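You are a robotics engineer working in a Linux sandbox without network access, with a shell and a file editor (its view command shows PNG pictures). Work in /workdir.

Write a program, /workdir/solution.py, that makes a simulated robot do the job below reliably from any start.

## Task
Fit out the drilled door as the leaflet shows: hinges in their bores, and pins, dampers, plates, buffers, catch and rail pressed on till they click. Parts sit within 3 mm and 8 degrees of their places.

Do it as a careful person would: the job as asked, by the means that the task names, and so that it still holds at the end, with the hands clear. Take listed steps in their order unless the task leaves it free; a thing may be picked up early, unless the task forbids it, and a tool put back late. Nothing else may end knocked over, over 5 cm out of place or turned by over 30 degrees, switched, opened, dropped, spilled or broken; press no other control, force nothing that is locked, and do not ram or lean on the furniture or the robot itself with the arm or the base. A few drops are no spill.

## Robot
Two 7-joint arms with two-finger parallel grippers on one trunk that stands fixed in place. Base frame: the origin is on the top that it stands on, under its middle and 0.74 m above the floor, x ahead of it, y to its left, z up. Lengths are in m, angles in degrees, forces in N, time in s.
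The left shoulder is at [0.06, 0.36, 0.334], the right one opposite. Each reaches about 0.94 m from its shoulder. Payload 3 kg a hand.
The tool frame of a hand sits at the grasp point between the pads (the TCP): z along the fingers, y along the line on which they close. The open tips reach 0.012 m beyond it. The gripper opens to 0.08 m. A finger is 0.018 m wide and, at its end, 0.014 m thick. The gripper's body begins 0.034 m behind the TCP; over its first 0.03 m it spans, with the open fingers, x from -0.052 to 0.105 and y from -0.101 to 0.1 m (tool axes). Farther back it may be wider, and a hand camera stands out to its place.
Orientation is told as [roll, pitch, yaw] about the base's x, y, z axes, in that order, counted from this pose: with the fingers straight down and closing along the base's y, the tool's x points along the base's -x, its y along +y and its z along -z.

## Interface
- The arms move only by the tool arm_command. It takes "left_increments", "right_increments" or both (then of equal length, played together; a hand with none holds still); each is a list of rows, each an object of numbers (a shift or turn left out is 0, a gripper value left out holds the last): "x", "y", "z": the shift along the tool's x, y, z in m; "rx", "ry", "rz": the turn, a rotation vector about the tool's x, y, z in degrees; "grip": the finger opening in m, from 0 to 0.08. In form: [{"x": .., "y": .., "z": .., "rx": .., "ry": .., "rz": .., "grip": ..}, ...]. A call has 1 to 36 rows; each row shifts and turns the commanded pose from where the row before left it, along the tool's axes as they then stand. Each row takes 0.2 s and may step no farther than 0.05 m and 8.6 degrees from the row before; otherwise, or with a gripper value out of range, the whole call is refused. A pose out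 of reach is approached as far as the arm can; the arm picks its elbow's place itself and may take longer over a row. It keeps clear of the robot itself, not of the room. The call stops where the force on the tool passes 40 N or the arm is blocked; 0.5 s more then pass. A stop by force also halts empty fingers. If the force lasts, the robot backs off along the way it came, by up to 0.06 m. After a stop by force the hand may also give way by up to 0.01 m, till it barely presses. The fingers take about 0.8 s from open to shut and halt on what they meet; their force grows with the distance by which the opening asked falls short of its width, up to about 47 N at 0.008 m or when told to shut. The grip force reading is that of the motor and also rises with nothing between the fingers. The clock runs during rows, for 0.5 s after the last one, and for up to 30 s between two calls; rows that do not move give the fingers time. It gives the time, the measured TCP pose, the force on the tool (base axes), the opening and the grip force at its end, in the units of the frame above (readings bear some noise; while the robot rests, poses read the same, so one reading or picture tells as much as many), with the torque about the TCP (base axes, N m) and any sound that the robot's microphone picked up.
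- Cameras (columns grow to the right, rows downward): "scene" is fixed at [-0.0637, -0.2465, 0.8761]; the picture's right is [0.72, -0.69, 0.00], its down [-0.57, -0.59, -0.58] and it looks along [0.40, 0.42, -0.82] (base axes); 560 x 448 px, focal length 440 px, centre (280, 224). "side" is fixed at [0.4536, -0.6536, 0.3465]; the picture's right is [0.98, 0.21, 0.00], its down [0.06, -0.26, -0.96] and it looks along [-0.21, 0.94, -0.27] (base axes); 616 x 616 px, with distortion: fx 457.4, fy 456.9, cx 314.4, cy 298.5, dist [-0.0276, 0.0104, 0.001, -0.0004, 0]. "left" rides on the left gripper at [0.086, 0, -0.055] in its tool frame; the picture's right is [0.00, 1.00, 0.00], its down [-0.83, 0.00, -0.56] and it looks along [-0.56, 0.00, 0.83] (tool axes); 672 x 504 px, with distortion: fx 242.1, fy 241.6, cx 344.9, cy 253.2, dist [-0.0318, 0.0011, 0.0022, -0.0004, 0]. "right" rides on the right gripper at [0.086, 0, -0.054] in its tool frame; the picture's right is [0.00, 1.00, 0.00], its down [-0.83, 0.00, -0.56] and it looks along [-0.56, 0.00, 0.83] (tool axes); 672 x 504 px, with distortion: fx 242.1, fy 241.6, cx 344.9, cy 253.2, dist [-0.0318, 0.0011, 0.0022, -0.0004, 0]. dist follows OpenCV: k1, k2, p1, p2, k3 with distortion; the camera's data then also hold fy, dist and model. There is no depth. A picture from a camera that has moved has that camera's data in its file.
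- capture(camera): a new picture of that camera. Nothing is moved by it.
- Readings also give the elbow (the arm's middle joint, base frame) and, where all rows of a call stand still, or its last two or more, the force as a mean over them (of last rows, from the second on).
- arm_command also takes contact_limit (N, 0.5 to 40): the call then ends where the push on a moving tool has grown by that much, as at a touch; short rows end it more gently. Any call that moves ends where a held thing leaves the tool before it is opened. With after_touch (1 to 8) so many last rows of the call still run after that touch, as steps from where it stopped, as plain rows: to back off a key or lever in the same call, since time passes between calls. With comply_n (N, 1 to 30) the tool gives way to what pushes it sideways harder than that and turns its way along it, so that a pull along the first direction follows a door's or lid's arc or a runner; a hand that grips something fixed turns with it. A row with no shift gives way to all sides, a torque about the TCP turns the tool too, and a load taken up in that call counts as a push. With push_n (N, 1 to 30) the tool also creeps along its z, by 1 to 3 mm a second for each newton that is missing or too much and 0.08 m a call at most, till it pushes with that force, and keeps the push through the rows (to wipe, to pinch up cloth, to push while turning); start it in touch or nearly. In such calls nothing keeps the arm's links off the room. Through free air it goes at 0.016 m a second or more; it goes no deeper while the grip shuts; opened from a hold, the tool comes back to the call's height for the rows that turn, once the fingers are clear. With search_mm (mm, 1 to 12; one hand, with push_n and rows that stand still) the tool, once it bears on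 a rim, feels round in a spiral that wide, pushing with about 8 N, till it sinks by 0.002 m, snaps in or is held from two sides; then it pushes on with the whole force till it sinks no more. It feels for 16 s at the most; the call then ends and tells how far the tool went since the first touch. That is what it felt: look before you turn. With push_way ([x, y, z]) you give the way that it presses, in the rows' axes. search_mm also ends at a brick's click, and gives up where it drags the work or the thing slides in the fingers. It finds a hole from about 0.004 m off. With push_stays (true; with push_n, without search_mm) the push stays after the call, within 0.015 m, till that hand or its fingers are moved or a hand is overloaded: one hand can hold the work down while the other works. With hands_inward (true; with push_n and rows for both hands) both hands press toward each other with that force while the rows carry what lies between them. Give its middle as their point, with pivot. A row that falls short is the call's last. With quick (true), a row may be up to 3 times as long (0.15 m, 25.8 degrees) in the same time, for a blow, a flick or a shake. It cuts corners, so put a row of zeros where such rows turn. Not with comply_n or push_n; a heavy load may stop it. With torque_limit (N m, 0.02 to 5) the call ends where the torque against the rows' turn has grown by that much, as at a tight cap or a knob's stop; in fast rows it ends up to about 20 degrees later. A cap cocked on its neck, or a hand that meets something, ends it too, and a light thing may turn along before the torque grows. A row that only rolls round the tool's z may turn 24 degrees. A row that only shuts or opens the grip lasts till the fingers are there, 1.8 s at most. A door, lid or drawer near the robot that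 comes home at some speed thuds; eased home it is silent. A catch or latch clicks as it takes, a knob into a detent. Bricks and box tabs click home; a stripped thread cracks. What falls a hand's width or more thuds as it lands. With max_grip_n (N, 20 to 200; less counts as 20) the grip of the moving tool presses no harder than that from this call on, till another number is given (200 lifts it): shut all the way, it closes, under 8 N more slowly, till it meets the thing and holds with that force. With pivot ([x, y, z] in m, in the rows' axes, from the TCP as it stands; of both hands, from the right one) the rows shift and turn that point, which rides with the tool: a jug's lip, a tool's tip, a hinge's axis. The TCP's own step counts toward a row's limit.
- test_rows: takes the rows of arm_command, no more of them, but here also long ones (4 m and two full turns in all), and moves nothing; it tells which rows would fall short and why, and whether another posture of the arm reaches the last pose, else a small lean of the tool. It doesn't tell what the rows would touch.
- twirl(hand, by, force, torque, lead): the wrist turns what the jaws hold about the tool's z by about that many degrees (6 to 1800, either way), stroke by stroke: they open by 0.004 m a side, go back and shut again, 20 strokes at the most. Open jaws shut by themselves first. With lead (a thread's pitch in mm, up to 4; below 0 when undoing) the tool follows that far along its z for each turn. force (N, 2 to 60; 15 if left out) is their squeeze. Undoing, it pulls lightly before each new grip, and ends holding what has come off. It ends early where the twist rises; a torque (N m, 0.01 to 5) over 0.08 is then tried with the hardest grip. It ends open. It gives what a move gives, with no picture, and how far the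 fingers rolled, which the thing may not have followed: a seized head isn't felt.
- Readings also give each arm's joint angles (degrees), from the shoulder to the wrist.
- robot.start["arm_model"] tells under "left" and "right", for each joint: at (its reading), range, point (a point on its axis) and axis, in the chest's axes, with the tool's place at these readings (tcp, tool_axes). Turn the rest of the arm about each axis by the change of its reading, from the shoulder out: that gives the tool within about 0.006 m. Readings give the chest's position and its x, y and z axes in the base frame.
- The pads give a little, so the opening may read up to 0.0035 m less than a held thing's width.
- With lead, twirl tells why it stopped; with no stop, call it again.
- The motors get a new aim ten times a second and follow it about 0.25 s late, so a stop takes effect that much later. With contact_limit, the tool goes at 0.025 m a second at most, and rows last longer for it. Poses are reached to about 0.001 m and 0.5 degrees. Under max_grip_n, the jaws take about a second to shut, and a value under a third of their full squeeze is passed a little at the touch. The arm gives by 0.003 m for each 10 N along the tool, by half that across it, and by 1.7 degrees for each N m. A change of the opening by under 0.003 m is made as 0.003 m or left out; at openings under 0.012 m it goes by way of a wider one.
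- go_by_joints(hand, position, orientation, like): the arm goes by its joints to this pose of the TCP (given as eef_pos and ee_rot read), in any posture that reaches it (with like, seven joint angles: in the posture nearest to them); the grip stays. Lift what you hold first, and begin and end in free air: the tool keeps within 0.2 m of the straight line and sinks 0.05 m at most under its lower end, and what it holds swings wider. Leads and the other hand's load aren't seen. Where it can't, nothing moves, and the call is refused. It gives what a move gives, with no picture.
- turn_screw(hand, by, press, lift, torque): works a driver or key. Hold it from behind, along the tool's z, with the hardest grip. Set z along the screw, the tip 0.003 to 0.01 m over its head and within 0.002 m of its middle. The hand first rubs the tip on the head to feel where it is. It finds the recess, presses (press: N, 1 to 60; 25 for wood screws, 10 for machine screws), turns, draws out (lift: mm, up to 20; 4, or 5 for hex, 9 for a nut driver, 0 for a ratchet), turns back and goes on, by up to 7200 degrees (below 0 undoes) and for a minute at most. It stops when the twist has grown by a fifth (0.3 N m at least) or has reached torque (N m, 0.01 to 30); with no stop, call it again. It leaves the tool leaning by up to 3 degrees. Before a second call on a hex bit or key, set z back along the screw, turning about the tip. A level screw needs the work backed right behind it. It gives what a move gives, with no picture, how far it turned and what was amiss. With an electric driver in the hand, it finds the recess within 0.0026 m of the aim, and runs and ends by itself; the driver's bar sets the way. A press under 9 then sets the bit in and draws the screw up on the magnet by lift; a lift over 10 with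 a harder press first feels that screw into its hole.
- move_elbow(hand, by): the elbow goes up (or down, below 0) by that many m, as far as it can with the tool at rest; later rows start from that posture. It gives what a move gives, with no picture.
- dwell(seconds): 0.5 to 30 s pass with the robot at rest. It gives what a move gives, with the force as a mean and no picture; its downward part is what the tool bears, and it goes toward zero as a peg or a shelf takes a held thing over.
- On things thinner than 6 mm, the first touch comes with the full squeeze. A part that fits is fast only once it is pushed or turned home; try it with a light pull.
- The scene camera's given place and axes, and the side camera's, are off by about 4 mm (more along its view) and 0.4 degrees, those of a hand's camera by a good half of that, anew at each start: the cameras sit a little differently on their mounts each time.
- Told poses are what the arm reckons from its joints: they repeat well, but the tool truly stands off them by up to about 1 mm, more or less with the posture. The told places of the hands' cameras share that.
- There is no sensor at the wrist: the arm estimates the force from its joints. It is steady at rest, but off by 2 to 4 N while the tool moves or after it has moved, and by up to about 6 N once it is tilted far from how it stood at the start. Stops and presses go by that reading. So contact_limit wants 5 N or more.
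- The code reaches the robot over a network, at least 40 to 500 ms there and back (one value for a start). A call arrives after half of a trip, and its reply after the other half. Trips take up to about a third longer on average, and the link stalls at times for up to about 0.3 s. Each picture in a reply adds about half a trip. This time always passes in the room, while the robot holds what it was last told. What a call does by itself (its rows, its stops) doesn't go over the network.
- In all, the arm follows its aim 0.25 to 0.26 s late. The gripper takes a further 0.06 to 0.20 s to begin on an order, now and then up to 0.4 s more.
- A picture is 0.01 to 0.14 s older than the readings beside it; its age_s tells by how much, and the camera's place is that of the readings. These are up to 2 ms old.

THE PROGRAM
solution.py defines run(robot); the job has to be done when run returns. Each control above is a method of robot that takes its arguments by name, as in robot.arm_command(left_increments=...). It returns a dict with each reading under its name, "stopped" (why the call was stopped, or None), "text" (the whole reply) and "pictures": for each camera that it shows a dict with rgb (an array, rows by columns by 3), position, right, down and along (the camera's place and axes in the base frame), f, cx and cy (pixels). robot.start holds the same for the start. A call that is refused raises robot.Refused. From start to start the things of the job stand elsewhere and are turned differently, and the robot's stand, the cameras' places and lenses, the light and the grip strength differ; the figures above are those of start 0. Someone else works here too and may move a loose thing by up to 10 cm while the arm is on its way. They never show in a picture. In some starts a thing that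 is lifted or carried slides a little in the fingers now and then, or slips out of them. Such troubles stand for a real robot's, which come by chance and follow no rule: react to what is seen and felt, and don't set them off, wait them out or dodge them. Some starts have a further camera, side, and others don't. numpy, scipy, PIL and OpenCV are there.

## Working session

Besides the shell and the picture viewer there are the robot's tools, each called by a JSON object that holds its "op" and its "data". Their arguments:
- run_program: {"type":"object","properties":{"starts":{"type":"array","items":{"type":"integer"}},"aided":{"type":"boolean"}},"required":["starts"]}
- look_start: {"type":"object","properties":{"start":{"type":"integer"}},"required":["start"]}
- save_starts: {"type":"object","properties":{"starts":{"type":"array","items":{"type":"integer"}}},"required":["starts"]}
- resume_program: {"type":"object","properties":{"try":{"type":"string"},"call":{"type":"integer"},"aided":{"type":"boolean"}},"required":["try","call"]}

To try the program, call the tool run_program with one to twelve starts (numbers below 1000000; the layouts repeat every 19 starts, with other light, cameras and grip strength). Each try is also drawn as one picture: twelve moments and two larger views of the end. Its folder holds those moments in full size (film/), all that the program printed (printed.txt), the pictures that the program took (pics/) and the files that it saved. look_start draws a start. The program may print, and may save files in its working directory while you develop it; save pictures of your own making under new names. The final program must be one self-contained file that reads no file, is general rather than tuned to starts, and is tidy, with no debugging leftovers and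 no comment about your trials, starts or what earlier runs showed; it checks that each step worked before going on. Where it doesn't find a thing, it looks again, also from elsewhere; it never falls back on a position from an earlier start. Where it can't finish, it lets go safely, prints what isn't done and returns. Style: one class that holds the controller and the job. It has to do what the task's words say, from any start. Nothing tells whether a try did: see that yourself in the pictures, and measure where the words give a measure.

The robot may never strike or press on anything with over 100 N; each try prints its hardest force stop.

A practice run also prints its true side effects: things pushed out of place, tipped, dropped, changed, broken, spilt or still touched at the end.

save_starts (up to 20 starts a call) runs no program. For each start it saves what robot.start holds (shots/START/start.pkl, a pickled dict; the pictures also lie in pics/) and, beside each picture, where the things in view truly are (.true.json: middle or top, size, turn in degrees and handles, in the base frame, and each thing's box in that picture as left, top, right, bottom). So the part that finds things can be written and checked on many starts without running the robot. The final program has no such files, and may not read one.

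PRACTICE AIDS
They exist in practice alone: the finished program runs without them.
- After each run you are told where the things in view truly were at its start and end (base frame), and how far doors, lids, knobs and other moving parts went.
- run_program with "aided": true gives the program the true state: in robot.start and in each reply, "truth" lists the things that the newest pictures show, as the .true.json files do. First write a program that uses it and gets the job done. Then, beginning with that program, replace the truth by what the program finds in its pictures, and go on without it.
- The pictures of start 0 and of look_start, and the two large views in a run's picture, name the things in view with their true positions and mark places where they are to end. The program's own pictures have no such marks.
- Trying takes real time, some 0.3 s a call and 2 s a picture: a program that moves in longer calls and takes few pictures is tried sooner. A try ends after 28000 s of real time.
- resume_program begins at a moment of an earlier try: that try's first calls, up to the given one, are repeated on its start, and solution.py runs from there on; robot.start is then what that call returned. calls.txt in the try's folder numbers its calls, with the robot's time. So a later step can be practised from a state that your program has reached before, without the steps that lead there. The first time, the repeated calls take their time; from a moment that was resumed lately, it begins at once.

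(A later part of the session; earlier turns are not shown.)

```bash
cd /workdir/dev; sed -n 1,420p src/d_ctl.py
```

```text
from c_vis import *

# ---------------------------------------------------------------- the controller and the job

MOST_ROWS = 36
STAND_OFF, HOVER = 35, 14
SIDEWAYS_GIVE = 0.15
HOPS = put(turn(Z, np.array([0, 180, 60, 240, 120, 300])), [2.3 * Y])[:, 0]


def ceiling(height):
    """The space under a height, for the arms to keep out of while it is not known what stands there."""
    return box(0, 900, -1000, 1000, 0, height)


def tilt(poses):
    """How far the tools point away from straight down."""
    return np.degrees(np.arccos(np.clip(-poses[..., 2, 2], -1, 1)))


def crowding(gap, least, scale):
    """The cost of coming this close to something."""
    return np.where(gap > least, 3 * np.exp((least - np.maximum(gap, least)) / scale), np.inf)


def centre(thing):
    return put(thing.pose, thing.shape.middle)


def solids_of(thing):
    return place(thing.pose, thing.shape.solids)


def gap_between(one, other):
    return clearance(solids_of(one), solids_of(other))


class DoorFitter:
    def __init__(self, robot):
        self.robot = robot
        self.random = np.random.default_rng(0)
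        self.arms, self.fixed = [], [TABLE, *TRUNK]
        for name, model in robot.start["arm_model"].items():
            sign = np.sign(model["axis"][0][2])
            shoulder = 1000 * np.add(robot.start["chest position"], model["point"][1])
            self.arms.append(Record(name=name, signs=np.array([sign, 1] * 3 + [sign]), limits=np.array(model["range"]),
                                    shoulder=shoulder, side=np.sign(shoulder[1]), correction=np.eye(4), load=None,
                                    parked=np.array([-45, -30, 0, 141, 0, 69, 0.0]), refused=[], balks=0))
            foot = shift(shoulder * [1, 1, 0])
            self.fixed += [cylinder(66, 0, 280, foot), cylinder(98, 0, 150, foot),
                           box(-160, -40, -95, 95, 0, 120, foot)]
        self.unknown = ceiling(290)
        self.board = self.door = self.leaflet = self.door_in_overview = None
        self.parts, self.mislaid, self.doubts = [], [], []
        self.seats = [Record(shape=form, pose=pose, part=None, done=False, steps=0, misses=0) for form, pose in SEATS]
        self.door_in_doubt = False
        self.clicks = self.snags = 0
        self.note(robot.start)

    # ------------------------------------------------------------ what is where

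    def things(self, *but):
        return [thing for thing in (self.board, self.door, self.leaflet, *self.parts)
                if thing and not any(thing is one for one in but)]

    def scenery(self, *but):
        return np.concatenate([self.fixed] + [solids_of(thing) for thing in self.things(*but)])

    def supports(self):
        return np.concatenate([[TABLE], solids_of(self.board), solids_of(self.door)])

    def on_board(self, door_pose):
        return at(z=self.board.pose[2, 3] + DOOR_THICKNESS - door_pose[2, 3]) @ door_pose

    def other(self, arm):
        return self.arms[arm is self.arms[0]]

    def body(self, arm):
        upper, lower, _ = arm_solids(arm, arm.joints)
        return np.concatenate([upper, lower, place(arm.pose, hand_solids(arm.opening))])

    def add_part(self, form, pose, score):
        self.parts.append(Record(shape=form, pose=pose, rating=score, seat=None, tries=0, moves=0))
        self.log("found", form.name, centre(self.parts[-1]), score)
        return self.parts[-1]

    def relocate(self, thing, pose):
        for part in self.parts if thing is self.door else ():
            if part.seat:
                part.pose = pose @ inv(thing.pose) @ part.pose
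        thing.pose = pose

    def lose(self, part):
        """Forgets a part and marks the place for a new look."""
        self.parts = [one for one in self.parts if one is not part]
        self.mislaid.append(centre(part) * [1, 1, 0])
        self.unseat(part)

    def unseat(self, part):
        if part.seat:
            part.seat.part, part.seat.done, part.seat = None, False, None

    def note(self, reply):
        for arm in self.arms:
            roll, pitch, yaw = reply[arm.name + "_ee_rot"]
            pose = (shift(1000 * np.array(reply[arm.name + "_eef_pos"]))
                    @ turn(Z, yaw) @ turn(Y, pitch) @ turn(X, roll) @ DOWN)
            if arm.load:
                arm.load.pose = pose @ inv(arm.pose) @ arm.load.pose
            arm.pose = pose
            arm.joints = np.array(reply[arm.name + "_joint angles"])
            arm.opening = 1000 * reply[arm.name + "_finger_gap"]
            arm.force = np.array(reply[arm.name + "_contact_force"])
        self.clicks += sum(row.count("snap") + row.count("click") for row in reply["text"].splitlines()
                           if row.startswith("heard"))
        for arm in self.arms:
            if arm.load and arm.opening < 1.5:
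                part, arm.load = arm.load, None
                self.lose(part)
                raise Setback("the %s has slipped away" % part.shape.name)
        return reply

    # ------------------------------------------------------------ moving

    def command(self, arm, rows, **options):
        return self.note(self.robot.arm_command(**{arm.name + "_increments": rows}, **options))

    def glide(self, arm, goal, step=15, **options):
        """Moves the tool in a straight line; tells whether the move ran to its end."""
        change = inv(arm.pose) @ goal
        spin = turn_vector(change)
        count = min(int(max(norm(change[:3, 3]) / step, norm(spin) / 6)) + 1, MOST_ROWS)
        rows = [dict(zip(("x", "y", "z", "rx", "ry", "rz"),
                         np.r_[put(turn(spin, -i / count), change[:3, 3]) / 1000 / count, spin / count].tolist()))
                for i in range(count)]
        return not self.command(arm, rows, **options)["stopped"]

    def shun(self, arm, joints):
        """Notes a posture that the arm will not take."""
        arm.refused = arm.refused[-5:] + [joints]

    def steer(self, arm, goal):
        """Brings the tool precisely to a pose close by, through free air."""
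        for tolerance in 0.4, 0.6, 0.8:
            self.glide(arm, goal)
            if norm((arm.pose - goal)[:2, 3]) < tolerance:
                return
        if norm((arm.pose - goal)[:3, 3]) > 2:
            self.shun(arm, arm.joints)
            raise Setback("the hand does not get where it should")

    def lift(self, arm, height):
        if height > 0:
            self.glide(arm, at(z=height) @ arm.pose)

    def grip(self, arm, opening):
        self.command(arm, [{"grip": float(min(opening, 80)) / 1000}])

    def spread(self, arm):
        """Opens the fingers out of the camera's view, well above the table."""
        if arm.opening < 70 and not arm.load:
            self.lift(arm, 115 - arm.pose[2, 3])
            self.grip(arm, 80)

    def carried(self, arm):
        """The solids of the hand and its load, in the tool's frame."""
        load = [place(inv(arm.pose) @ arm.load.pose, arm.load.shape.solids)] if arm.load else []
        return np.concatenate([hand_solids(arm.opening), *load])

    def gateway(self, arm, pose, like, rise=0):
        """Where a free, straight way up from a tool pose leaves the low space, and the joint angles there."""
        carried = self.carried(arm)
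        if not rise and not 0 < -clearance(place(pose, carried), self.unknown) < 150:
            return pose, None
        slants = np.vstack([Z, unit(Z / 10 - pose[:3, 2]), (turn(Z, np.arange(0, 360, 45)) @ turn(Y, 20))[:, :3, 2],
                            unit(Z + self.random.uniform(-1, 1, (60, 3)) * [1, 1, 0])])
        spins = self.random.normal(0, 14, slants.shape) * (np.arange(len(slants)) >= 10)[:, None]
        depth = -clearance(place(pose @ turn(spins), carried), self.unknown)
        moves = slants * (np.clip(depth, rise, 160)[:, None] + 4) / np.maximum(slants[:, 2:], 0.55)
        trails = shift(np.linspace(0, moves, 9, axis=1)) @ pose @ turn(np.linspace(0, spins, 9, axis=1))
        gaps = clearance(place(trails, carried), [*self.scenery(arm.load), *self.body(self.other(arm))])
        joints, cost = best_postures(arm, trails[:, -1], like, pull=0.03)
        cost += (3 * np.exp(-gaps[:, 1:].min(1) / 4) + 3 * np.exp(-gaps[:, -1] / 8) + 5 * (1 - slants[:, 2])
                 + norm(spins, axis=1) / 12 + spins.any(1))
        return trails[cost.argmin(), -1], joints[cost.argmin()] if np.isfinite(cost.min()) else None

    def room(self, arm, joints):
        """The clearance of the arm and its load at each of these joint angles: from things and from the unknown."""
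        upper, lower, tool = arm_solids(arm, joints)
        lower, partner = np.concatenate([lower, place(tool, self.carried(arm))], 1), self.body(self.other(arm))
        known = clearance(lower, np.concatenate([self.scenery(arm.load), partner]))
        return np.array([np.minimum(known, clearance(upper, [*partner, *TRUNK]) + 8), clearance(lower, self.unknown)])

    def passable(self, arm, start, end):
        """Whether the direct way keeps well clear of things, and leaves and enters the low space steeply."""
        joints = np.linspace(start, end, int(abs(end - start).max() / 1.5) + 4)
        if any(abs(joints[3:] - refused).max(1).min() < min(8, abs(start - refused).max()) for refused in arm.refused):
            return False
        if arm.balks < 2 and slackness(joints).min() < min(slackness(start) - 2, slackness(end) - 2, 17):
            return False
        spots, room = arm_frames(arm, joints)[-1][:, :2, 3], self.room(arm, joints)
        slope = 2 / (1 + arm.balks)
        needed = [room[:, [i]] + [norm(joints - joints[i], axis=1) / 2, slope * norm(spots - spots[i], axis=1) - 30]
                  for i in (0, -1)]
        return (room > np.minimum(np.minimum(*needed), [[20 - 4 * arm.balks], [0]]) - 1.5).all()

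    def peril(self, arm, joints):
        """Roughly the odds that the load would roll off the table if it fell at each of these joint angles."""
        if not arm.load:
            return np.zeros(joints.shape[:-1])
        spots = arm_frames(arm, joints)[-1][..., :3, 3]
        inside = (TABLE_TOP - abs(spots - self.board.pose[:3, 3])[..., :2]).min(-1)
        return np.exp(-np.maximum(inside, 0) / np.maximum(0.4 * spots[..., 2], 1))

    def waypoints(self, arm, ends):
        """Free postures that could lie on a way between two others."""
        tools = arm_frames(arm, ends)[-1]
        raised = combine(shift(np.outer([25, 50, 80, 120, 200], Z)), tools)
        backed = (tools @ shift(np.outer([40, 100], -Z))[:, None]).reshape(-1, 4, 4)
        spots = self.random.uniform([250, -350, 120], [480, 350, 400], (60, 3)) + arm.shoulder * Y / 2
        aloft = shift(spots) @ turn(Z, self.random.uniform(-150, 150, 60)) @ DOWN
        between = np.linspace(*ends, 7)[1:-1].repeat(8, 0) + self.random.normal(0, 8, (40, 7))
        arched = arm_frames(arm, between)[-1]
        arched[:, 2, 3] = np.maximum(arched[:, 2, 3], self.random.uniform(130, 330, 40))
        nodes, cost = best_postures(arm, np.concatenate([raised, backed, aloft, arched]),
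                                    np.concatenate([np.tile(ends, (37, 1)), between]), pull=0.05)
        nodes = nodes[np.isfinite(cost) & (slackness(nodes) > 17)]
        bent = np.concatenate([nodes[:10], np.linspace(*ends, 9)])
        bent = bent[(bent[:, 5] < 20) & (abs(bent[:, 4]) > 60)]
        bent[:, 5] = 20
        nodes = np.concatenate([nodes, bent])
        if arm.load:
            low = self.random.permutation(np.linspace(*ends, 5000)) + self.random.normal(0, 22, (5000, 7))
            low = low[(arm_frames(arm, low)[-1][:, 2, 3] > 105) & (self.peril(arm, low) < 0.012)
                      & (strain_of(arm, low) < 8) & (slackness(low) > 17)]
            nodes = np.concatenate([nodes, low[:200]])
        if arm.balks:
            near = ends[0] + self.random.normal(0, 16, (5000, 7))
            near = near[(arm_frames(arm, near)[-1][:, 2, 3] > 105) & np.isfinite(strain_of(arm, near))]
            aside = norm((arm_frames(arm, near)[-1] - tools[0])[:, :2, 3], axis=1)
            nodes = np.concatenate([nodes, near[np.argsort(aside)[:60]]])
        return nodes[(self.room(arm, nodes).T > [10, 0]).all(1)]

    def route(self, arm, goal):
        """Joint angles to pass through on a free way to the goal, or None. A load is kept low over the table."""
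        ends = np.array([arm.joints, goal])
        peril = self.peril(arm, np.linspace(*ends, 9))
        if peril.mean() < peril[[0, -1]].mean() + 0.004 and self.passable(arm, *ends):
            return [goal]
        nodes = np.concatenate([ends, self.waypoints(arm, ends)])
        heights = arm_frames(arm, nodes)[-1][:, 2, 3]
        toll = np.minimum(10 * strain_of(arm, nodes), 200) + heights / (4 if arm.load else 20)
        toll[1] = 0
        queue, reached = [(0, 0, [0])], set()
        while queue:
            _, spent, path = heapq.heappop(queue)
            if path[-1] in reached or len(path) > 1 and not self.passable(arm, *nodes[path[-2:]]):
                continue
            if path[-1] == 1:
                return list(nodes[path[1:]])
            reached.add(path[-1])
            peril = self.peril(arm, np.linspace(nodes[path[-1]], nodes, 7)).mean(0)
            totals = spent + norm(nodes - nodes[path[-1]], axis=1) * (1 + 60 * peril) + toll
            for i in set(range(len(nodes))) - reached if len(path) < 6 else ():
                heapq.heappush(queue, (totals[i] + norm(nodes[i] - goal), totals[i], path + [i]))

    def swing(self, arm, goal):
        """Goes straight to these joint angles in short legs; tells whether it arrived."""
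        for joints in np.linspace(arm.joints, goal, int(abs(goal - arm.joints)[:6].max() / 55) + 2)[1:]:
            tool = arm_frames(arm, joints)[-1]
            angles = Rotation.from_matrix((tool @ DOWN)[:3, :3]).as_euler("xyz", degrees=True)
            try:
                reply = self.note(self.robot.go_by_joints(hand=arm.name, position=(tool[:3, 3] / 1000).tolist(),
                                                          orientation=angles.tolist(), like=joints.tolist()))
            except self.robot.Refused:
                self.shun(arm, joints)
                return False
            if reply["stopped"] or abs(arm.joints - joints).max() > 40:
                return False
        return True

    def travel(self, arm, goal):
        """Goes to these joint angles round all that is known; tells whether it arrived."""
        way_out, joints = self.gateway(arm, arm.pose, arm.joints, rise=50 * (arm.balks == 3 and arm.pose[2, 3] < 360))
        if joints is not None:
            self.glide(arm, way_out, step=20)
        route = self.route(arm, goal)
        arrived = bool(route) and all(self.swing(arm, joints) for joints in route)
        arm.balks = 0 if arrived else arm.balks % 3 + 1
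        return arrived

    def go_above(self, arm, pose, like=None):
        """Goes to where the straight way down to a pose begins; tells whether any of that way is left."""
        for _ in range(3):
            joints, cost = best_postures(arm, pose[None], *((arm.joints, 0) if like is None else (like, 0.1)))
            entry = self.gateway(arm, pose, joints[0])[1]
            if np.isfinite(cost[0]) and self.travel(arm, joints[0] if entry is None else entry):
                return entry is not None
        raise Setback("no free way for the %s arm" % arm.name)

    def go_to(self, arm, pose, like=None):
        if self.go_above(arm, pose, like) and not self.glide(arm, pose):
            self.shun(arm, arm.joints)
            raise Setback("the %s hand is stopped on its way" % arm.name)

    def go_near(self, arm, pose, like):
        """Goes straight to a pose if that is a short, free way, and else through the open space."""
        change = inv(arm.pose) @ pose
        trail = arm.pose @ shift(np.linspace(0, change[:3, 3], 12)) @ turn(np.linspace(0, turn_vector(change), 12))
        gaps = clearance(place(trail, self.carried(arm)), self.scenery(arm.load))
        if norm(change[:3, 3]) > 110 or abs(like - arm.joints).max() > 50 or gaps.min() < min(gaps[0], gaps[-1], 6) - 1:
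            self.go_to(arm, pose, like)
        else:
            self.glide(arm, pose)

    def park(self, arm):
        if abs(arm.joints - arm.parked).max() > 10:
            self.go_to(arm, arm_frames(arm, arm.parked)[-1], arm.parked)

    def make_room(self, arm):
        """Parks the other arm; if this one bars its way, this one goes first."""
        try:
            self.park(self.other(arm))
        except Setback:
            self.park(arm)
            self.park(self.other(arm))

    # ------------------------------------------------------------ looking

    def capture(self, arm):
        picture = self.robot.capture(camera=arm.name)["pictures"][arm.name]
        own = self.body(arm)
        own = own[norm(own[:, :3, 3] - put(arm.pose, CAMERA[:3, 3]), axis=1) > 50]
        return make_view(picture, arm.correction, np.concatenate([own, self.body(self.other(arm))]))

    def observe(self, arm, points, distance, count, target=None):
        """Takes pictures that show the points from about that distance and from different sides."""
        screens = np.concatenate([self.scenery(target), self.body(self.other(arm))])
        views, draw, size = [], self.random.uniform, 300
        while len(views) < count and size < 3000:
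            tools = turn(Z, draw(-180, 180, size)) @ DOWN @ turn(Y, draw(-25, 45, size)) @ turn(X, draw(-20, 20, size))
            bearing = unit(np.c_[draw(-0.5, 0.5, size), draw(-0.45, 0.1, size), np.ones(size)])
            aim = put(CAMERA, bearing * distance * draw(0.9, 1.1 + size / 3000, (size, 1)))
            tools = shift(self.random.choice(points, size)) @ tools @ shift(-aim)
            hands = place(tools, hand_solids(arm.opening))
            tools = tools[(clearance(hands, screens) >= 20) & (clearance(hands, self.unknown) > 2)]
            joints, cost = best_postures(arm, tools, arm.joints, pull=0.008)
            local = put(inv(tools @ CAMERA), points)
            worth = (abs(local[..., 0]) < 1.1 * local[..., 2]) & (abs(local[..., 1] / local[..., 2] + 0.35) < 0.55)
            worth = worth * np.minimum(1, distance / norm(local, axis=2)) ** 2
            eyes = (tools @ CAMERA)[:, None, :3, 3] + 0 * points
            for view in views:
                alike = (unit(eyes - points) * unit(view.pose[:3, 3] - points)).sum(2)
                near = np.minimum(1, distance / norm(view.pose[:3, 3] - points, axis=1)) ** 2
                worth *= 1 - in_sight(view, points, screens) * near * (0.4 + 0.55 * np.exp(4 * (alike - 1)))
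            for i in np.nonzero(np.isfinite(cost))[0]:
                worth[i] *= ~blocked(points, eyes[i], screens)
            cost -= 3 * np.log(worth.mean(1) + 1e-9)
            order = np.argsort(cost)[:40]
            order = order[cost[order] < 40]
            if any(self.travel(arm, joints[i]) for i in order[self.room(arm, joints[order])[0] > 12][:4]):
                views.append(self.capture(arm))
            else:
                size *= 3
        if not views:
            raise Setback("no place to look from")
        return views

    def close_views(self, arm, part, count):
        """Pictures of a part from near by, without the edges of other things."""
        views = self.observe(arm, centre(part) + grid(6, 6, 6).reshape(-1, 3)[::2] + 3 * Z, 150, count, part)
        return [self.single_out(part, view) for view in views]

    def single_out(self, part, view):
        """The view without the edges of other things, but for those of fitted parts that the part sits on."""
        bearers = [one for one in self.parts if one.seat and gap_between(one, part) < 2]
        return without(view, self.things(part, *bearers), self.scenery())

    def refit(self, thing, views, slack=(3, 3, 0.3, 0.02, 0.02, 1), sigmas=(4, 3, 2, 1.5, 1, 0.8), frame=None):
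        """Corrects a thing's pose by these views; tells whether they agree that it is there.

        The door is also tried from its pose in the last overview, so that close looks cannot lead it astray.
        """
        starts = [thing.pose]
        if thing is self.door:
            starts = [self.on_board(pose) for pose in (thing.pose, self.door_in_overview)]
        fits = [fit(thing.shape, start, views, self.scenery(thing), slack, sigmas, frame) for start in starts]
        pose, matched, visible = max(
            fits, key=lambda found: found[1] / (found[2] + 1) - 0.05 * (found[0] - starts[0])[2, 3] ** 2)
        self.log("refit", thing.shape.name, (pose - thing.pose)[:3, 3], turn_vector(pose @ inv(thing.pose)), matched, visible)
        if matched < (0.45 if thing is self.door else 0.3) * (visible - 20):
            return False
        self.relocate(thing, pose)
        return True

    def find_workplace(self):
        """Finds the board, the door and the leaflet from above."""
        for arm in self.arms:
            self.lift(arm, 350 - arm.pose[2, 3])
        views = []
        for x, y in ((330, 150), (390, 0), (360, 300)):
            for arm in self.arms:
                self.make_room(arm)
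                self.go_to(arm, at(x, y * arm.side, 380) @ DOWN)
                views.append(self.capture(arm))
            board = locate(BOARD, at(310, 0, 9), (72, 336), views, ())
            door = locate(DOOR, board[0] @ at(z=DOOR_THICKNESS), (48, 48), views, ())
            leaflet = locate(LEAFLET, board[0] @ at(170, 0, -9), (72, 120), views, ())
            self.log("workplace", [(pose[:3, 3], turn_vector(pose)[2].round(1), round(share, 2)) for pose, share in (board, door, leaflet)])
            if min(board[1], door[1], leaflet[1]) > 0.3:
                self.board, self.door, self.leaflet = (Record(shape=form, pose=found[0]) for form, found in (
                    (BOARD, board), (DOOR, door), (LEAFLET, leaflet)))
                self.unknown = ceiling(88)
                self.fixed += [box(-400, 600, 650 * side, 1100 * side, -9, 150, board[0]) for side in (1, -1)]
                return
        raise Setback("the door is not to be seen")

    def calibrate(self, arm):
        """Learns how the camera sits on the hand, by turning the hand above the door."""
        self.make_room(arm)
```

```bash
cd /workdir/dev; sed -n 420,790p src/d_ctl.py
```

```text
        self.make_room(arm)
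        poses = combine(self.door.pose, shift(grid(20, 90, 20) + 105 * Z), turn(Z, np.arange(0, 360, 45)), DOWN)
        joints, cost = best_postures(arm, poses, arm.joints, pull=0)
        turns = np.repeat(joints[np.argsort(cost)[:60], None], 4, 1)
        turns[..., 6] = arm.limits[6].mean() + np.array([-130, -45, 45, 130])
        room = self.room(arm, turns.reshape(-1, 7))[0].reshape(-1, 4)
        views = [self.capture(arm) for joints in turns[(room > 15).sum(1).argmax()]
                 if self.room(arm, joints[None])[0, 0] > 15 and self.travel(arm, joints)]
        pose, matched, visible = fit(DOOR, self.door.pose, views, self.scenery(self.door), (20, 20, 0.001, 0.2, 0.2, 5),
                                     (6, 5, 4, 3, 2, 1.5, 1, 1, 0.8, 0.8), calibrate=True)
        if len(views) < 3 or matched < 0.4 * visible:
            raise Setback("the %s camera cannot be calibrated" % arm.name)
        arm.correction = inv(views[0].told) @ views[0].pose
        self.door.pose = self.door_in_overview = shift(pose[:3, 3]) @ turn(Z, turn_vector(pose)[2])
        self.log("calibrated", len(views), matched / visible, pose[:3, 3], turn_vector(pose), arm.correction[:3, 3], turn_vector(arm.correction) * 10)

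    def survey(self, arm, middle, reach, count):
        """Looks over an area afresh and notes the loose parts in it."""
        self.make_room(arm)
        self.spread(arm)
        points = grid(*reach, 3) + middle
        points[..., 2] = floor(points.reshape(-1, 3), self.supports()).reshape(points.shape[:2]) + 7
        ground = clearance(place(shift(points), [cylinder(1, 0, 1)]),
                           [*self.fixed[1:], *solids_of(self.leaflet)], 8.0) > 6
        views = self.observe(arm, points[::14, ::14][ground[::14, ::14]] + 15 * Z, 250, count)
        for thing in self.board, self.door, self.leaflet:
            self.refit(thing, views, (3, 3, 0.001, 0.001, 0.001, 1))
        self.door_in_overview = self.door.pose
        self.parts = [part for part in self.parts
                      if part.seat or (abs(centre(part) - middle)[:2] > np.subtract(reach, 15)).any()]
        if not any(part.shape is RAIL for part in self.parts):
            self.find_rail(views, points[8::16, 8::16][ground[8::16, 8::16]])
        screens = self.scenery()
        views = [without(view, self.things(), screens) for view in views]
        for rated, form, pose in discover(points, ground, views, self.supports(), screens):
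            if all(clearance(place(pose, form.solids), solids_of(part)) > -1 for part in self.parts):
                self.add_part(form, pose, rated)

    def find_rail(self, views, spots):
        """Looks for the rail in its rack, and else lying about the spots."""
        rail = self.add_part(RAIL, self.board.pose @ at(0, -315, 5) @ turn(Z, 90), 0)
        if self.refit(rail, views, (1, 1, 0.5, 1, 1, 0.5)):
            return
        self.parts.pop()
        screens = self.scenery()
        views = [without(view, self.things(), screens) for view in views]
        readings = [reading for spot in spots if (best := clearest(views, spot, screens, 2))
                    for reading in recognise([RAIL], spot, best, self.supports(), screens, 32, coarse=4)]
        readings = [self.scan_rail(pose, clearest(views, put(pose, RAIL.middle), screens, 4) or views, screens)
                    for _, _, pose in sorted(readings, key=lambda reading: -reading[0])[:4]]
        rated, pose = max(readings, key=lambda reading: reading[0], default=(0, None))
        if rated > 1.5 * RAIL.evidence:
            self.add_part(RAIL, settled(RAIL, pose), rated)

    def scan_rail(self, guess, views, screens):
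        frame = shift(put(guess, RAIL.middle)) @ turn(Z, np.degrees(np.arctan2(guess[1, 1], guess[0, 1])))
        return scan(RAIL, guess, frame, (4, 4, 1.5, 4, 2, 3), views, screens, self.random)

    def survey_table(self):
        for arm in self.arms:
            self.survey(arm, put(self.board.pose, [15, 275 * arm.side, 0]), (315, 300), 7)

    def handiest(self, spot):
        """The arm that is best placed to look at a spot; after setbacks, at times the other one."""
        arm = min(self.arms, key=lambda arm: abs(norm((spot - arm.shoulder)[:2]) - 450))
        return self.other(arm) if self.snags % 4 == 3 else arm

    def look_round(self, seat):
        """Looks afresh at the place from which a part has gone. A damper or plate may have slid down its hinge."""
        spot, home = self.mislaid[-1], Record(shape=seat.shape, pose=self.target(seat))
        self.survey(self.handiest(spot), spot, (140, 140), 4)
        if seat.shape in (DAMPER, PLATE) and not seat.part and norm((centre(home) - spot)[:2]) < 40:
            rated, form, pose = self.examine(home) or (0, None, None)
            if form is seat.shape and norm(put(pose, form.middle) - centre(home)) < 5:
                seat.part = self.add_part(form, self.target(seat), rated)
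                seat.part.seat = seat
        self.doubts.append(self.mislaid.pop())

    def find_door(self, arm):
        """Finds the door again from above."""
        self.make_room(arm)
        views = self.observe(arm, put(self.door.pose, grid(110, 170, 55).reshape(-1, 3) + 2 * Z), 260, 3)
        if not self.refit(self.door, views, (5, 5, 0.001, 0.001, 0.001, 2)):
            pose, share = locate(DOOR, self.on_board(self.door.pose), (120, 120), views, ())
            if share < 0.3:
                raise Setback("the door is not to be seen")
            self.relocate(self.door, pose)
        self.door_in_overview, self.door_in_doubt = self.door.pose, False
        for seat in self.seats:
            if seat.shape is HINGE and seat.part and not self.pinned(seat):
                self.check_hinge(seat.part, views)

    def pinned(self, cup):
        return any(seat.part and seat.shape is PIN and norm((seat.pose - cup.pose)[:3, 3]) < 40 for seat in self.seats)

    def check_hinge(self, part, views):
        """A hinge that has turned or risen in its bore counts as loose again."""
        poses = combine(part.pose, shift(np.outer([0, 5, 10], Z)), turn(Z, np.arange(-30, 31, 5)))
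        scores = sweep(HINGE, poses, np.zeros((1, 3)), views, self.scenery(part), 2)
        pose = fit(HINGE, poses[scores.argmax()], views, self.scenery(part), (1, 1, 2, 3, 3, 5))[0]
        error = inv(part.pose) @ pose
        self.log("hinge off by", error[:3, 3], turn_vector(error))
        if error[2, 3] > 3 or abs(turn_vector(error)[2]) > 4:
            part.pose = pose
            self.unseat(part)

    def examine(self, part):
        """What the thing at a part's place is and how it lies, seen from close by; None if there is nothing."""
        arm = self.handiest(centre(part))
        self.make_room(arm)
        self.spread(arm)
        views, form = self.close_views(arm, part, 3), part.shape
        if form is RAIL:
            rated, pose = self.scan_rail(part.pose, views, self.scenery(part))
        else:
            rated, form, pose = recognise(SMALL_PARTS, centre(part), views, self.supports(), self.scenery(part),
                                          hints=[(form, part.pose), (form, part.pose @ form.flip)])[0]
        self.log("inspect", part.shape.name, form.name, rated, pose[2, 2], put(pose, form.middle))
        if rated > form.evidence:
            return rated, form, settled(form, pose, Z / 2 + part.pose[:3, 2] * (part.shape is form))

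    def inspect(self, part):
        """Makes sure of a loose part before it is taken."""
        reading = self.examine(part)
        if not reading:
            self.lose(part)
            raise Setback("the %s is not where it was" % part.shape.name)
        expected = part.shape
        part.rating, part.shape, part.pose = reading
        if part.shape is not expected:
            raise Setback("that is no %s" % expected.name)

    # ------------------------------------------------------------ planning

    def ways(self, arm, poses, grasps, part, rise, least=0.4, pull=0):
        """For each grasp, the easiest of the part's poses to use it at: cost, pose and joint angles.

        The hand has to be free to rise by so much and to back off along its fingers.
        """
        obstacles = self.scenery(part)
        tools, which = combine(poses, grasps["pose"]), np.tile(np.arange(len(grasps)), len(poses))
        alive = np.nonzero((tilt(tools) < 50) & (abs(tools[:, 2, 1]) < (0.6 if arm.load else 0.45)))[0]
        hands = hands_of(grasps)
        snug = clearance(place(tools[alive], hands[which[alive]]), obstacles, 4.0)
        alive, snug = alive[snug > least], snug[snug > least]
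        tools, which = tools[alive], which[alive]
        gap = np.min([clearance(place(moved, hands[which]), obstacles, 7.0) for moved in (
            at(z=4) @ tools, at(z=rise / 2) @ tools, at(z=rise) @ tools, tools @ at(z=-STAND_OFF / 2),
            tools @ at(z=-STAND_OFF))], 0)
        joints, strain = best_postures(arm, tools, arm.joints, pull)
        for moved in at(z=rise) @ tools, tools @ at(z=-STAND_OFF):
            strain = np.clip(best_postures(arm, moved, joints, 0.02)[1] - 2, strain, strain + 12)
        strain += 3 * (abs(joints[:, 4]) > 100)
        strain += blocked(tools[:, :3, 3] + 2 * Z, (tools @ at(z=-STAND_OFF / 2) @ CAMERA)[:, :3, 3], obstacles)
        partner = grown(arm_solids(self.other(arm), self.other(arm).parked)[0], 9)
        limbs = np.concatenate([arm_solids(arm, joints)[1], place(tools, PALM[-1:])], 1)
        strain += crowding(np.minimum(clearance(limbs, [*obstacles, *partner], 40.0),
                                      clearance(place(at(z=50), limbs), partner, 40.0)), 5, 10)
        found = Record(cost=np.full((len(poses), len(grasps)), np.inf), joints=np.zeros((len(poses), len(grasps), 7)))
        found.joints.reshape(-1, 7)[alive] = joints
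        found.cost.flat[alive] = (grasps["cost"][which] + (tilt(tools) / 35) ** 2 + crowding(gap, least, 1.5) + strain
                                  + crowding(snug, least, 1) / 2 + self.random.uniform(0, self.snags % 12, len(alive)))
        best = found.cost.argmin(0), np.arange(len(grasps))
        return Record(cost=found.cost[best], poses=poses[best[0]], joints=found.joints[best])

    def target(self, seat):
        return self.door.pose @ seat.pose

    def fitting_costs(self, arm, part, seat):
        """How hard it is to fit the part with each of its grasps."""
        form = part.shape
        cost, fitting = np.full(len(form.grasps), np.inf), form.grasps["use"] == FITTING
        if form is seat.shape:
            cost[fitting] = self.ways(arm, self.target(seat) @ form.symmetry, form.grasps[fitting], part,
                                      form.travel + HOVER).cost
        return cost

    def meeting(self, giver, part, grasp, onward):
        """How to pass a part held by this grasp to the other hand, given the onward costs of that hand's grasps."""
        form, taker, draw = part.shape, self.other(giver), self.random.integers
        choices = np.repeat(np.argsort(onward)[:80], len(form.symmetry))
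        choices = self.random.permutation(choices[np.isfinite(onward[choices])])[:500]
        takes = form.grasps[choices]
        takes["pose"] = form.symmetry[draw(len(form.symmetry), size=len(takes))] @ takes["pose"]
        hands = hands_of(takes, 4)
        giving = place(grasp["pose"], hand_solids(grasp["width"]))
        leaving = place(grasp["pose"] @ shift([0 * Z, -15 * Z]), hand_solids(grasp["width"] + SPREAD)).reshape(-1, 4, 4)
        gap = np.minimum(clearance(place(takes["pose"] @ at(z=-15), hands), giving, 8.0),
                         clearance(place(takes["pose"], hands), [*giving, *leaving], 8.0))
        cost = onward[choices] + crowding(gap, 1.2, 2)
        if not np.isfinite(cost).any():
            return Record(cost=np.inf)
        k = self.random.choice(np.argsort(cost)[:min(25, np.isfinite(cost).sum())], 4000)
        spots = self.random.uniform([230, -120, 110], [400, 120, 220], (4000, 3))
        poses = shift(spots) @ turn(Rotation.random(4000, self.random).as_rotvec(degrees=True))
        gives, gets = poses @ grasp["pose"], poses @ takes["pose"][k]
        cost = (cost[k] + (tilt(gives) / 70) ** 2 + (tilt(gets) / 70) ** 2 + spots[:, 2] / 200
                + giver.side * (gives[:, 1, 2] - gets[:, 1, 2]) + 1.5)
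        i = np.argsort(cost)[:400]
        (give_joints, give_strain), (get_joints, get_strain) = (
            best_postures(arm, tools[i], arm.joints, pull=0) for arm, tools in ((giver, gives), (taker, gets)))
        cost, plans = cost[i] + give_strain + get_strain, [Record(cost=np.inf)]
        for j in np.argsort(cost)[:min(40, np.isfinite(cost).sum())]:
            limbs = [np.concatenate(arm_solids(arm, joints[j])[:2])
                     for arm, joints in ((giver, give_joints), (taker, get_joints))]
            palms = [place(tools[i[j]], PALM) for tools in (gives, gets)]
            gap = min(clearance(limbs[0], [*limbs[1], *palms[1]], 60.0), clearance(limbs[1], palms[0], 60.0),
                      clearance(np.concatenate([limbs[0][3:], limbs[1][3:], *palms]), self.scenery(part), 60.0),
                      clearance(np.concatenate(palms), self.unknown, 60.0) + 25)
            plans.append(Record(cost=cost[j] + crowding(gap, 20, 15), pose=poses[i[j]], grasp=takes[k[i[j]]],
                                give_joints=give_joints[j], get_joints=get_joints[j]))
        return min(plans, key=lambda plan: plan.cost)

    def drags(self, part):
        """Plans to draw or roll a part under the fingertips to where there is more room round it."""
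        edges, obstacles = put(part.pose, part.shape.edges[:, :3]), self.scenery(part)
        top = edges[edges[:, 2] > edges[:, 2].max() - 1].mean(0)
        pulls, below = put(turn(Z, np.arange(0, 360, 10)), [30 * X])[:, 0], floor(top[None], self.supports())
        moved = place(shift(0.5 * pulls + 3 * Z) @ part.pose, part.shape.solids)
        higher = [solid for solid in obstacles if solid[2, 3] + solid[3, 2] > below + 1]
        leeway = (clearance(moved, self.fixed[1:], 120.0) / 2 + clearance(moved, higher, 25.0)
                  - abs(pulls @ part.pose[:3, 2]) * (part.shape.shaft > 0) / 10)
        plans, left = [], leeway + self.random.uniform(0, 1 + 3 * self.doubt(part), len(pulls))
        for _ in range(3):
            i = left.argmax()
            left[pulls @ pulls[i] > 0.9 * 30 ** 2] = -np.inf
            trails = inv(part.pose) @ strokes(top + Z, pulls[i], obstacles, self.random)
            lengths = norm(trails[-1] - trails[0], axis=(1, 2))
            for arm in self.arms:
                ways = [self.ways(arm, part.pose[None], listed(poses, 0, 0, 0), part, 30) for poses in trails]
                cost = np.max([way.cost for way in ways], 0) - lengths / 10 + (leeway.max() - leeway[i]) / 2
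                j = cost.argmin()
                plans.append(Record(cost=cost[j] + 34 - 4 * part.tries + 2 * self.doubt(part), arm=arm, use=DRAGGING,
                                    grasp=listed(trails[0], 0, 0, 0)[j], joints=ways[0].joints[j],
                                    pull=lengths[j] * unit(pulls[i])))
        return plans

    def plan(self, part, seat):
        """Which arm takes a loose part and how: to fit it, to pass it on, or to bring it into the open."""
        form, plans = part.shape, []
        onward = {arm.name: self.fitting_costs(arm, part, seat) for arm in self.arms}

        def picks(arm, poses, grasps):
            ways = self.ways(arm, poses, grasps, part, 60, least=0.4 + 0.4 * part.tries)
            grasps = grasps.copy()
            grasps["pose"] = inv(part.pose) @ ways.poses @ grasps["pose"]
            return ways.cost, grasps, ways.joints

        def consider(i, use, rest):
            plans.append(Record(cost=cost[i] + rest, arm=arm, grasp=grasps[i], use=use, joints=joints[i]))

        for arm in self.arms:
            cost, grasps, joints = picks(arm, part.pose @ form.symmetry, form.grasps)
            direct = (cost + onward[arm.name]).argmin()
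            consider(direct, FITTING, onward[arm.name][direct])
            consider(cost.argmin(), MOVING, 17 + 10 * part.moves)
            left, theirs = cost.copy(), onward[self.other(arm).name]
            left[grasps["use"] == FITTING] += 2
            for _ in range(8):
                i = left.argmin()
                if left[i] + theirs.min() + 5 < min(plan.cost for plan in plans):
                    consider(i, PASSING, 2 + self.meeting(arm, part, grasps[i], theirs).cost)
                left += 2 * (norm(form.grasps["pose"] - form.grasps["pose"][i], axis=(1, 2)) < 8)
                left[i] = np.inf
        for good_enough in 20, 27, 34:
            if min(plan.cost for plan in plans) > good_enough:
                tight = tight_grasps(form, part.pose, self.scenery(part), self.random)
                for arm in self.arms:
                    cost, grasps, joints = picks(arm, part.pose[None], tight)
                    consider(cost.argmin(), MOVING, 18 + 10 * part.moves)
        if min(plan.cost for plan in plans) > 35 - 4 * part.tries:
            plans += self.drags(part)
        self.log("plans", form.name, [(p.arm.name[0], "MPFD"[p.use], round(float(p.cost), 1)) for p in plans if p.cost < 99])
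        best = min(plans, key=lambda plan: plan.cost)
        if not np.isfinite(best.cost):
            raise Setback("no way to take the %s" % form.name)
        return best

    # ------------------------------------------------------------ handling

    def held(self, arm):
        """The grasp by which the arm holds its load now."""
        grasp = np.array([arm.grasp])
        grasp["pose"] = inv(arm.load.pose) @ arm.pose
        return grasp

    def approach(self, arm, part, grasp, joints):
        """Brings the open fingers to a part, after a last look at it; gives by what pose they miss it."""
        hold = grasp["pose"]
        self.grip(arm, grasp["opening"])
        self.go_to(arm, part.pose @ hold @ at(z=-STAND_OFF), joints)
        before = centre(part)
        view = self.single_out(part, self.capture(arm))
        seen = self.refit(part, [view], (0.5, 0.5, 0.3, 0.3, 0.3, 1), (3, 2, 1.5, 1, 0.8))
        if not seen or norm(centre(part) - before) > 3.5:
            raise Setback("the %s has been moved" % part.shape.name)
        self.steer(arm, part.pose @ hold @ at(z=-14))
        self.glide(arm, part.pose @ hold @ at(z=0 if grasp["width"] else 5), step=2, contact_limit=6)
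        self.log("reached", (inv(part.pose @ hold) @ arm.pose)[:3, 3], turn_vector(inv(part.pose @ hold) @ arm.pose))
        return inv(part.pose @ hold) @ arm.pose

    def take(self, arm, part, grasp, joints):
        """Closes the fingers on a part."""
        miss = self.approach(arm, part, grasp, joints)
        if norm(miss[:3, 3]) < 3.5:
            self.grip(arm, 0)
        error = arm.opening - grasp["width"] + 0.5
        if error > 2 or error < (0.4 * -grasp["width"] - 2 if grasp["use"] == MOVING else -3):
            self.withdraw(arm, grasp["opening"])
            raise Setback("the fingers do not close on the %s" % part.shape.name)
        part.pose = arm.pose @ inv(grasp["pose"] @ shift(miss[:3, 3] * [1, 0, 1]) @ turn(turn_vector(miss) * Y))
        arm.load, arm.grasp = part, grasp

    def withdraw(self, arm, opening=None):
        """Lets go and backs off."""
        arm.load = None
        self.grip(arm, opening or arm.opening + SPREAD + 0.5)
        self.glide(arm, arm.pose @ at(z=-STAND_OFF), step=12)

    def drag(self, arm, part, plan):
        """Draws or rolls a part along under the shut fingertips."""
        self.approach(arm, part, plan.grasp, plan.joints)
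        self.glide(arm, shift(plan.pull) @ arm.pose, step=1.2, push_n=8, push_way=(-arm.pose[2, :3]).tolist())
        self.glide(arm, arm.pose @ at(z=-STAND_OFF), step=8)
        self.lose(part)

    def doubt(self, part):
        """How often a part has been lost sight of at this part's place."""
        return sum(norm((centre(part) - spot)[:2]) < 8 for spot in self.doubts)

    def choose(self, seat):
        """The loose part to take next: one that bars the seat, else one well seen, not hemmed in, or on the door."""
        home = Record(shape=seat.shape, pose=self.target(seat))
        loose = [part for part in self.parts if not part.seat]
        loose = ([part for part in loose if gap_between(part, home) < (8 if seat.steps < 25 else 19)]
                 or [part for part in loose if part.shape is seat.shape])

        def promise(part):
            near = [norm(centre(one) - centre(part)) for one in loose]
            on_door = (abs(put(inv(self.door.pose), centre(part)))[:2] < [110, 180]).all()
            return (min(part.rating / part.shape.radius, 3) - part.tries - self.doubt(part)
                    - np.exp(-np.divide(near, 25)).sum() + 2 * on_door)

        return max(loose, key=promise, default=None)

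    def fetch(self, seat):
        """Picks up a part for the seat."""
        part = self.choose(seat)
        if not part or part.tries > 3:
            self.survey_table()
            raise Setback("no %s within reach" % seat.shape.name)
        try:
            self.inspect(part)
            self.compare(part)
            plan = self.plan(part, seat)
            self.make_room(plan.arm)
            if plan.use == DRAGGING:
                return self.drag(plan.arm, part, plan)
            self.take(plan.arm, part, plan.grasp, plan.joints)
        except Setback:
            part.tries += 1
            raise
        part.next = plan.use
        self.glide(plan.arm, at(z=max(30, part.shape.travel + 8)) @ plan.arm.pose, step=5)

    def place_load(self, arm, views, leeway):
        """Finds how the load sits between the pads; tells whether the views show it. One view can only confirm it."""
        part, screens = arm.load, self.scenery(arm.load)
        if part.shape is RAIL:
            return self.place_rail(arm, views)
        form = HELD_PLATE if part.shape is PLATE else part.shape
```

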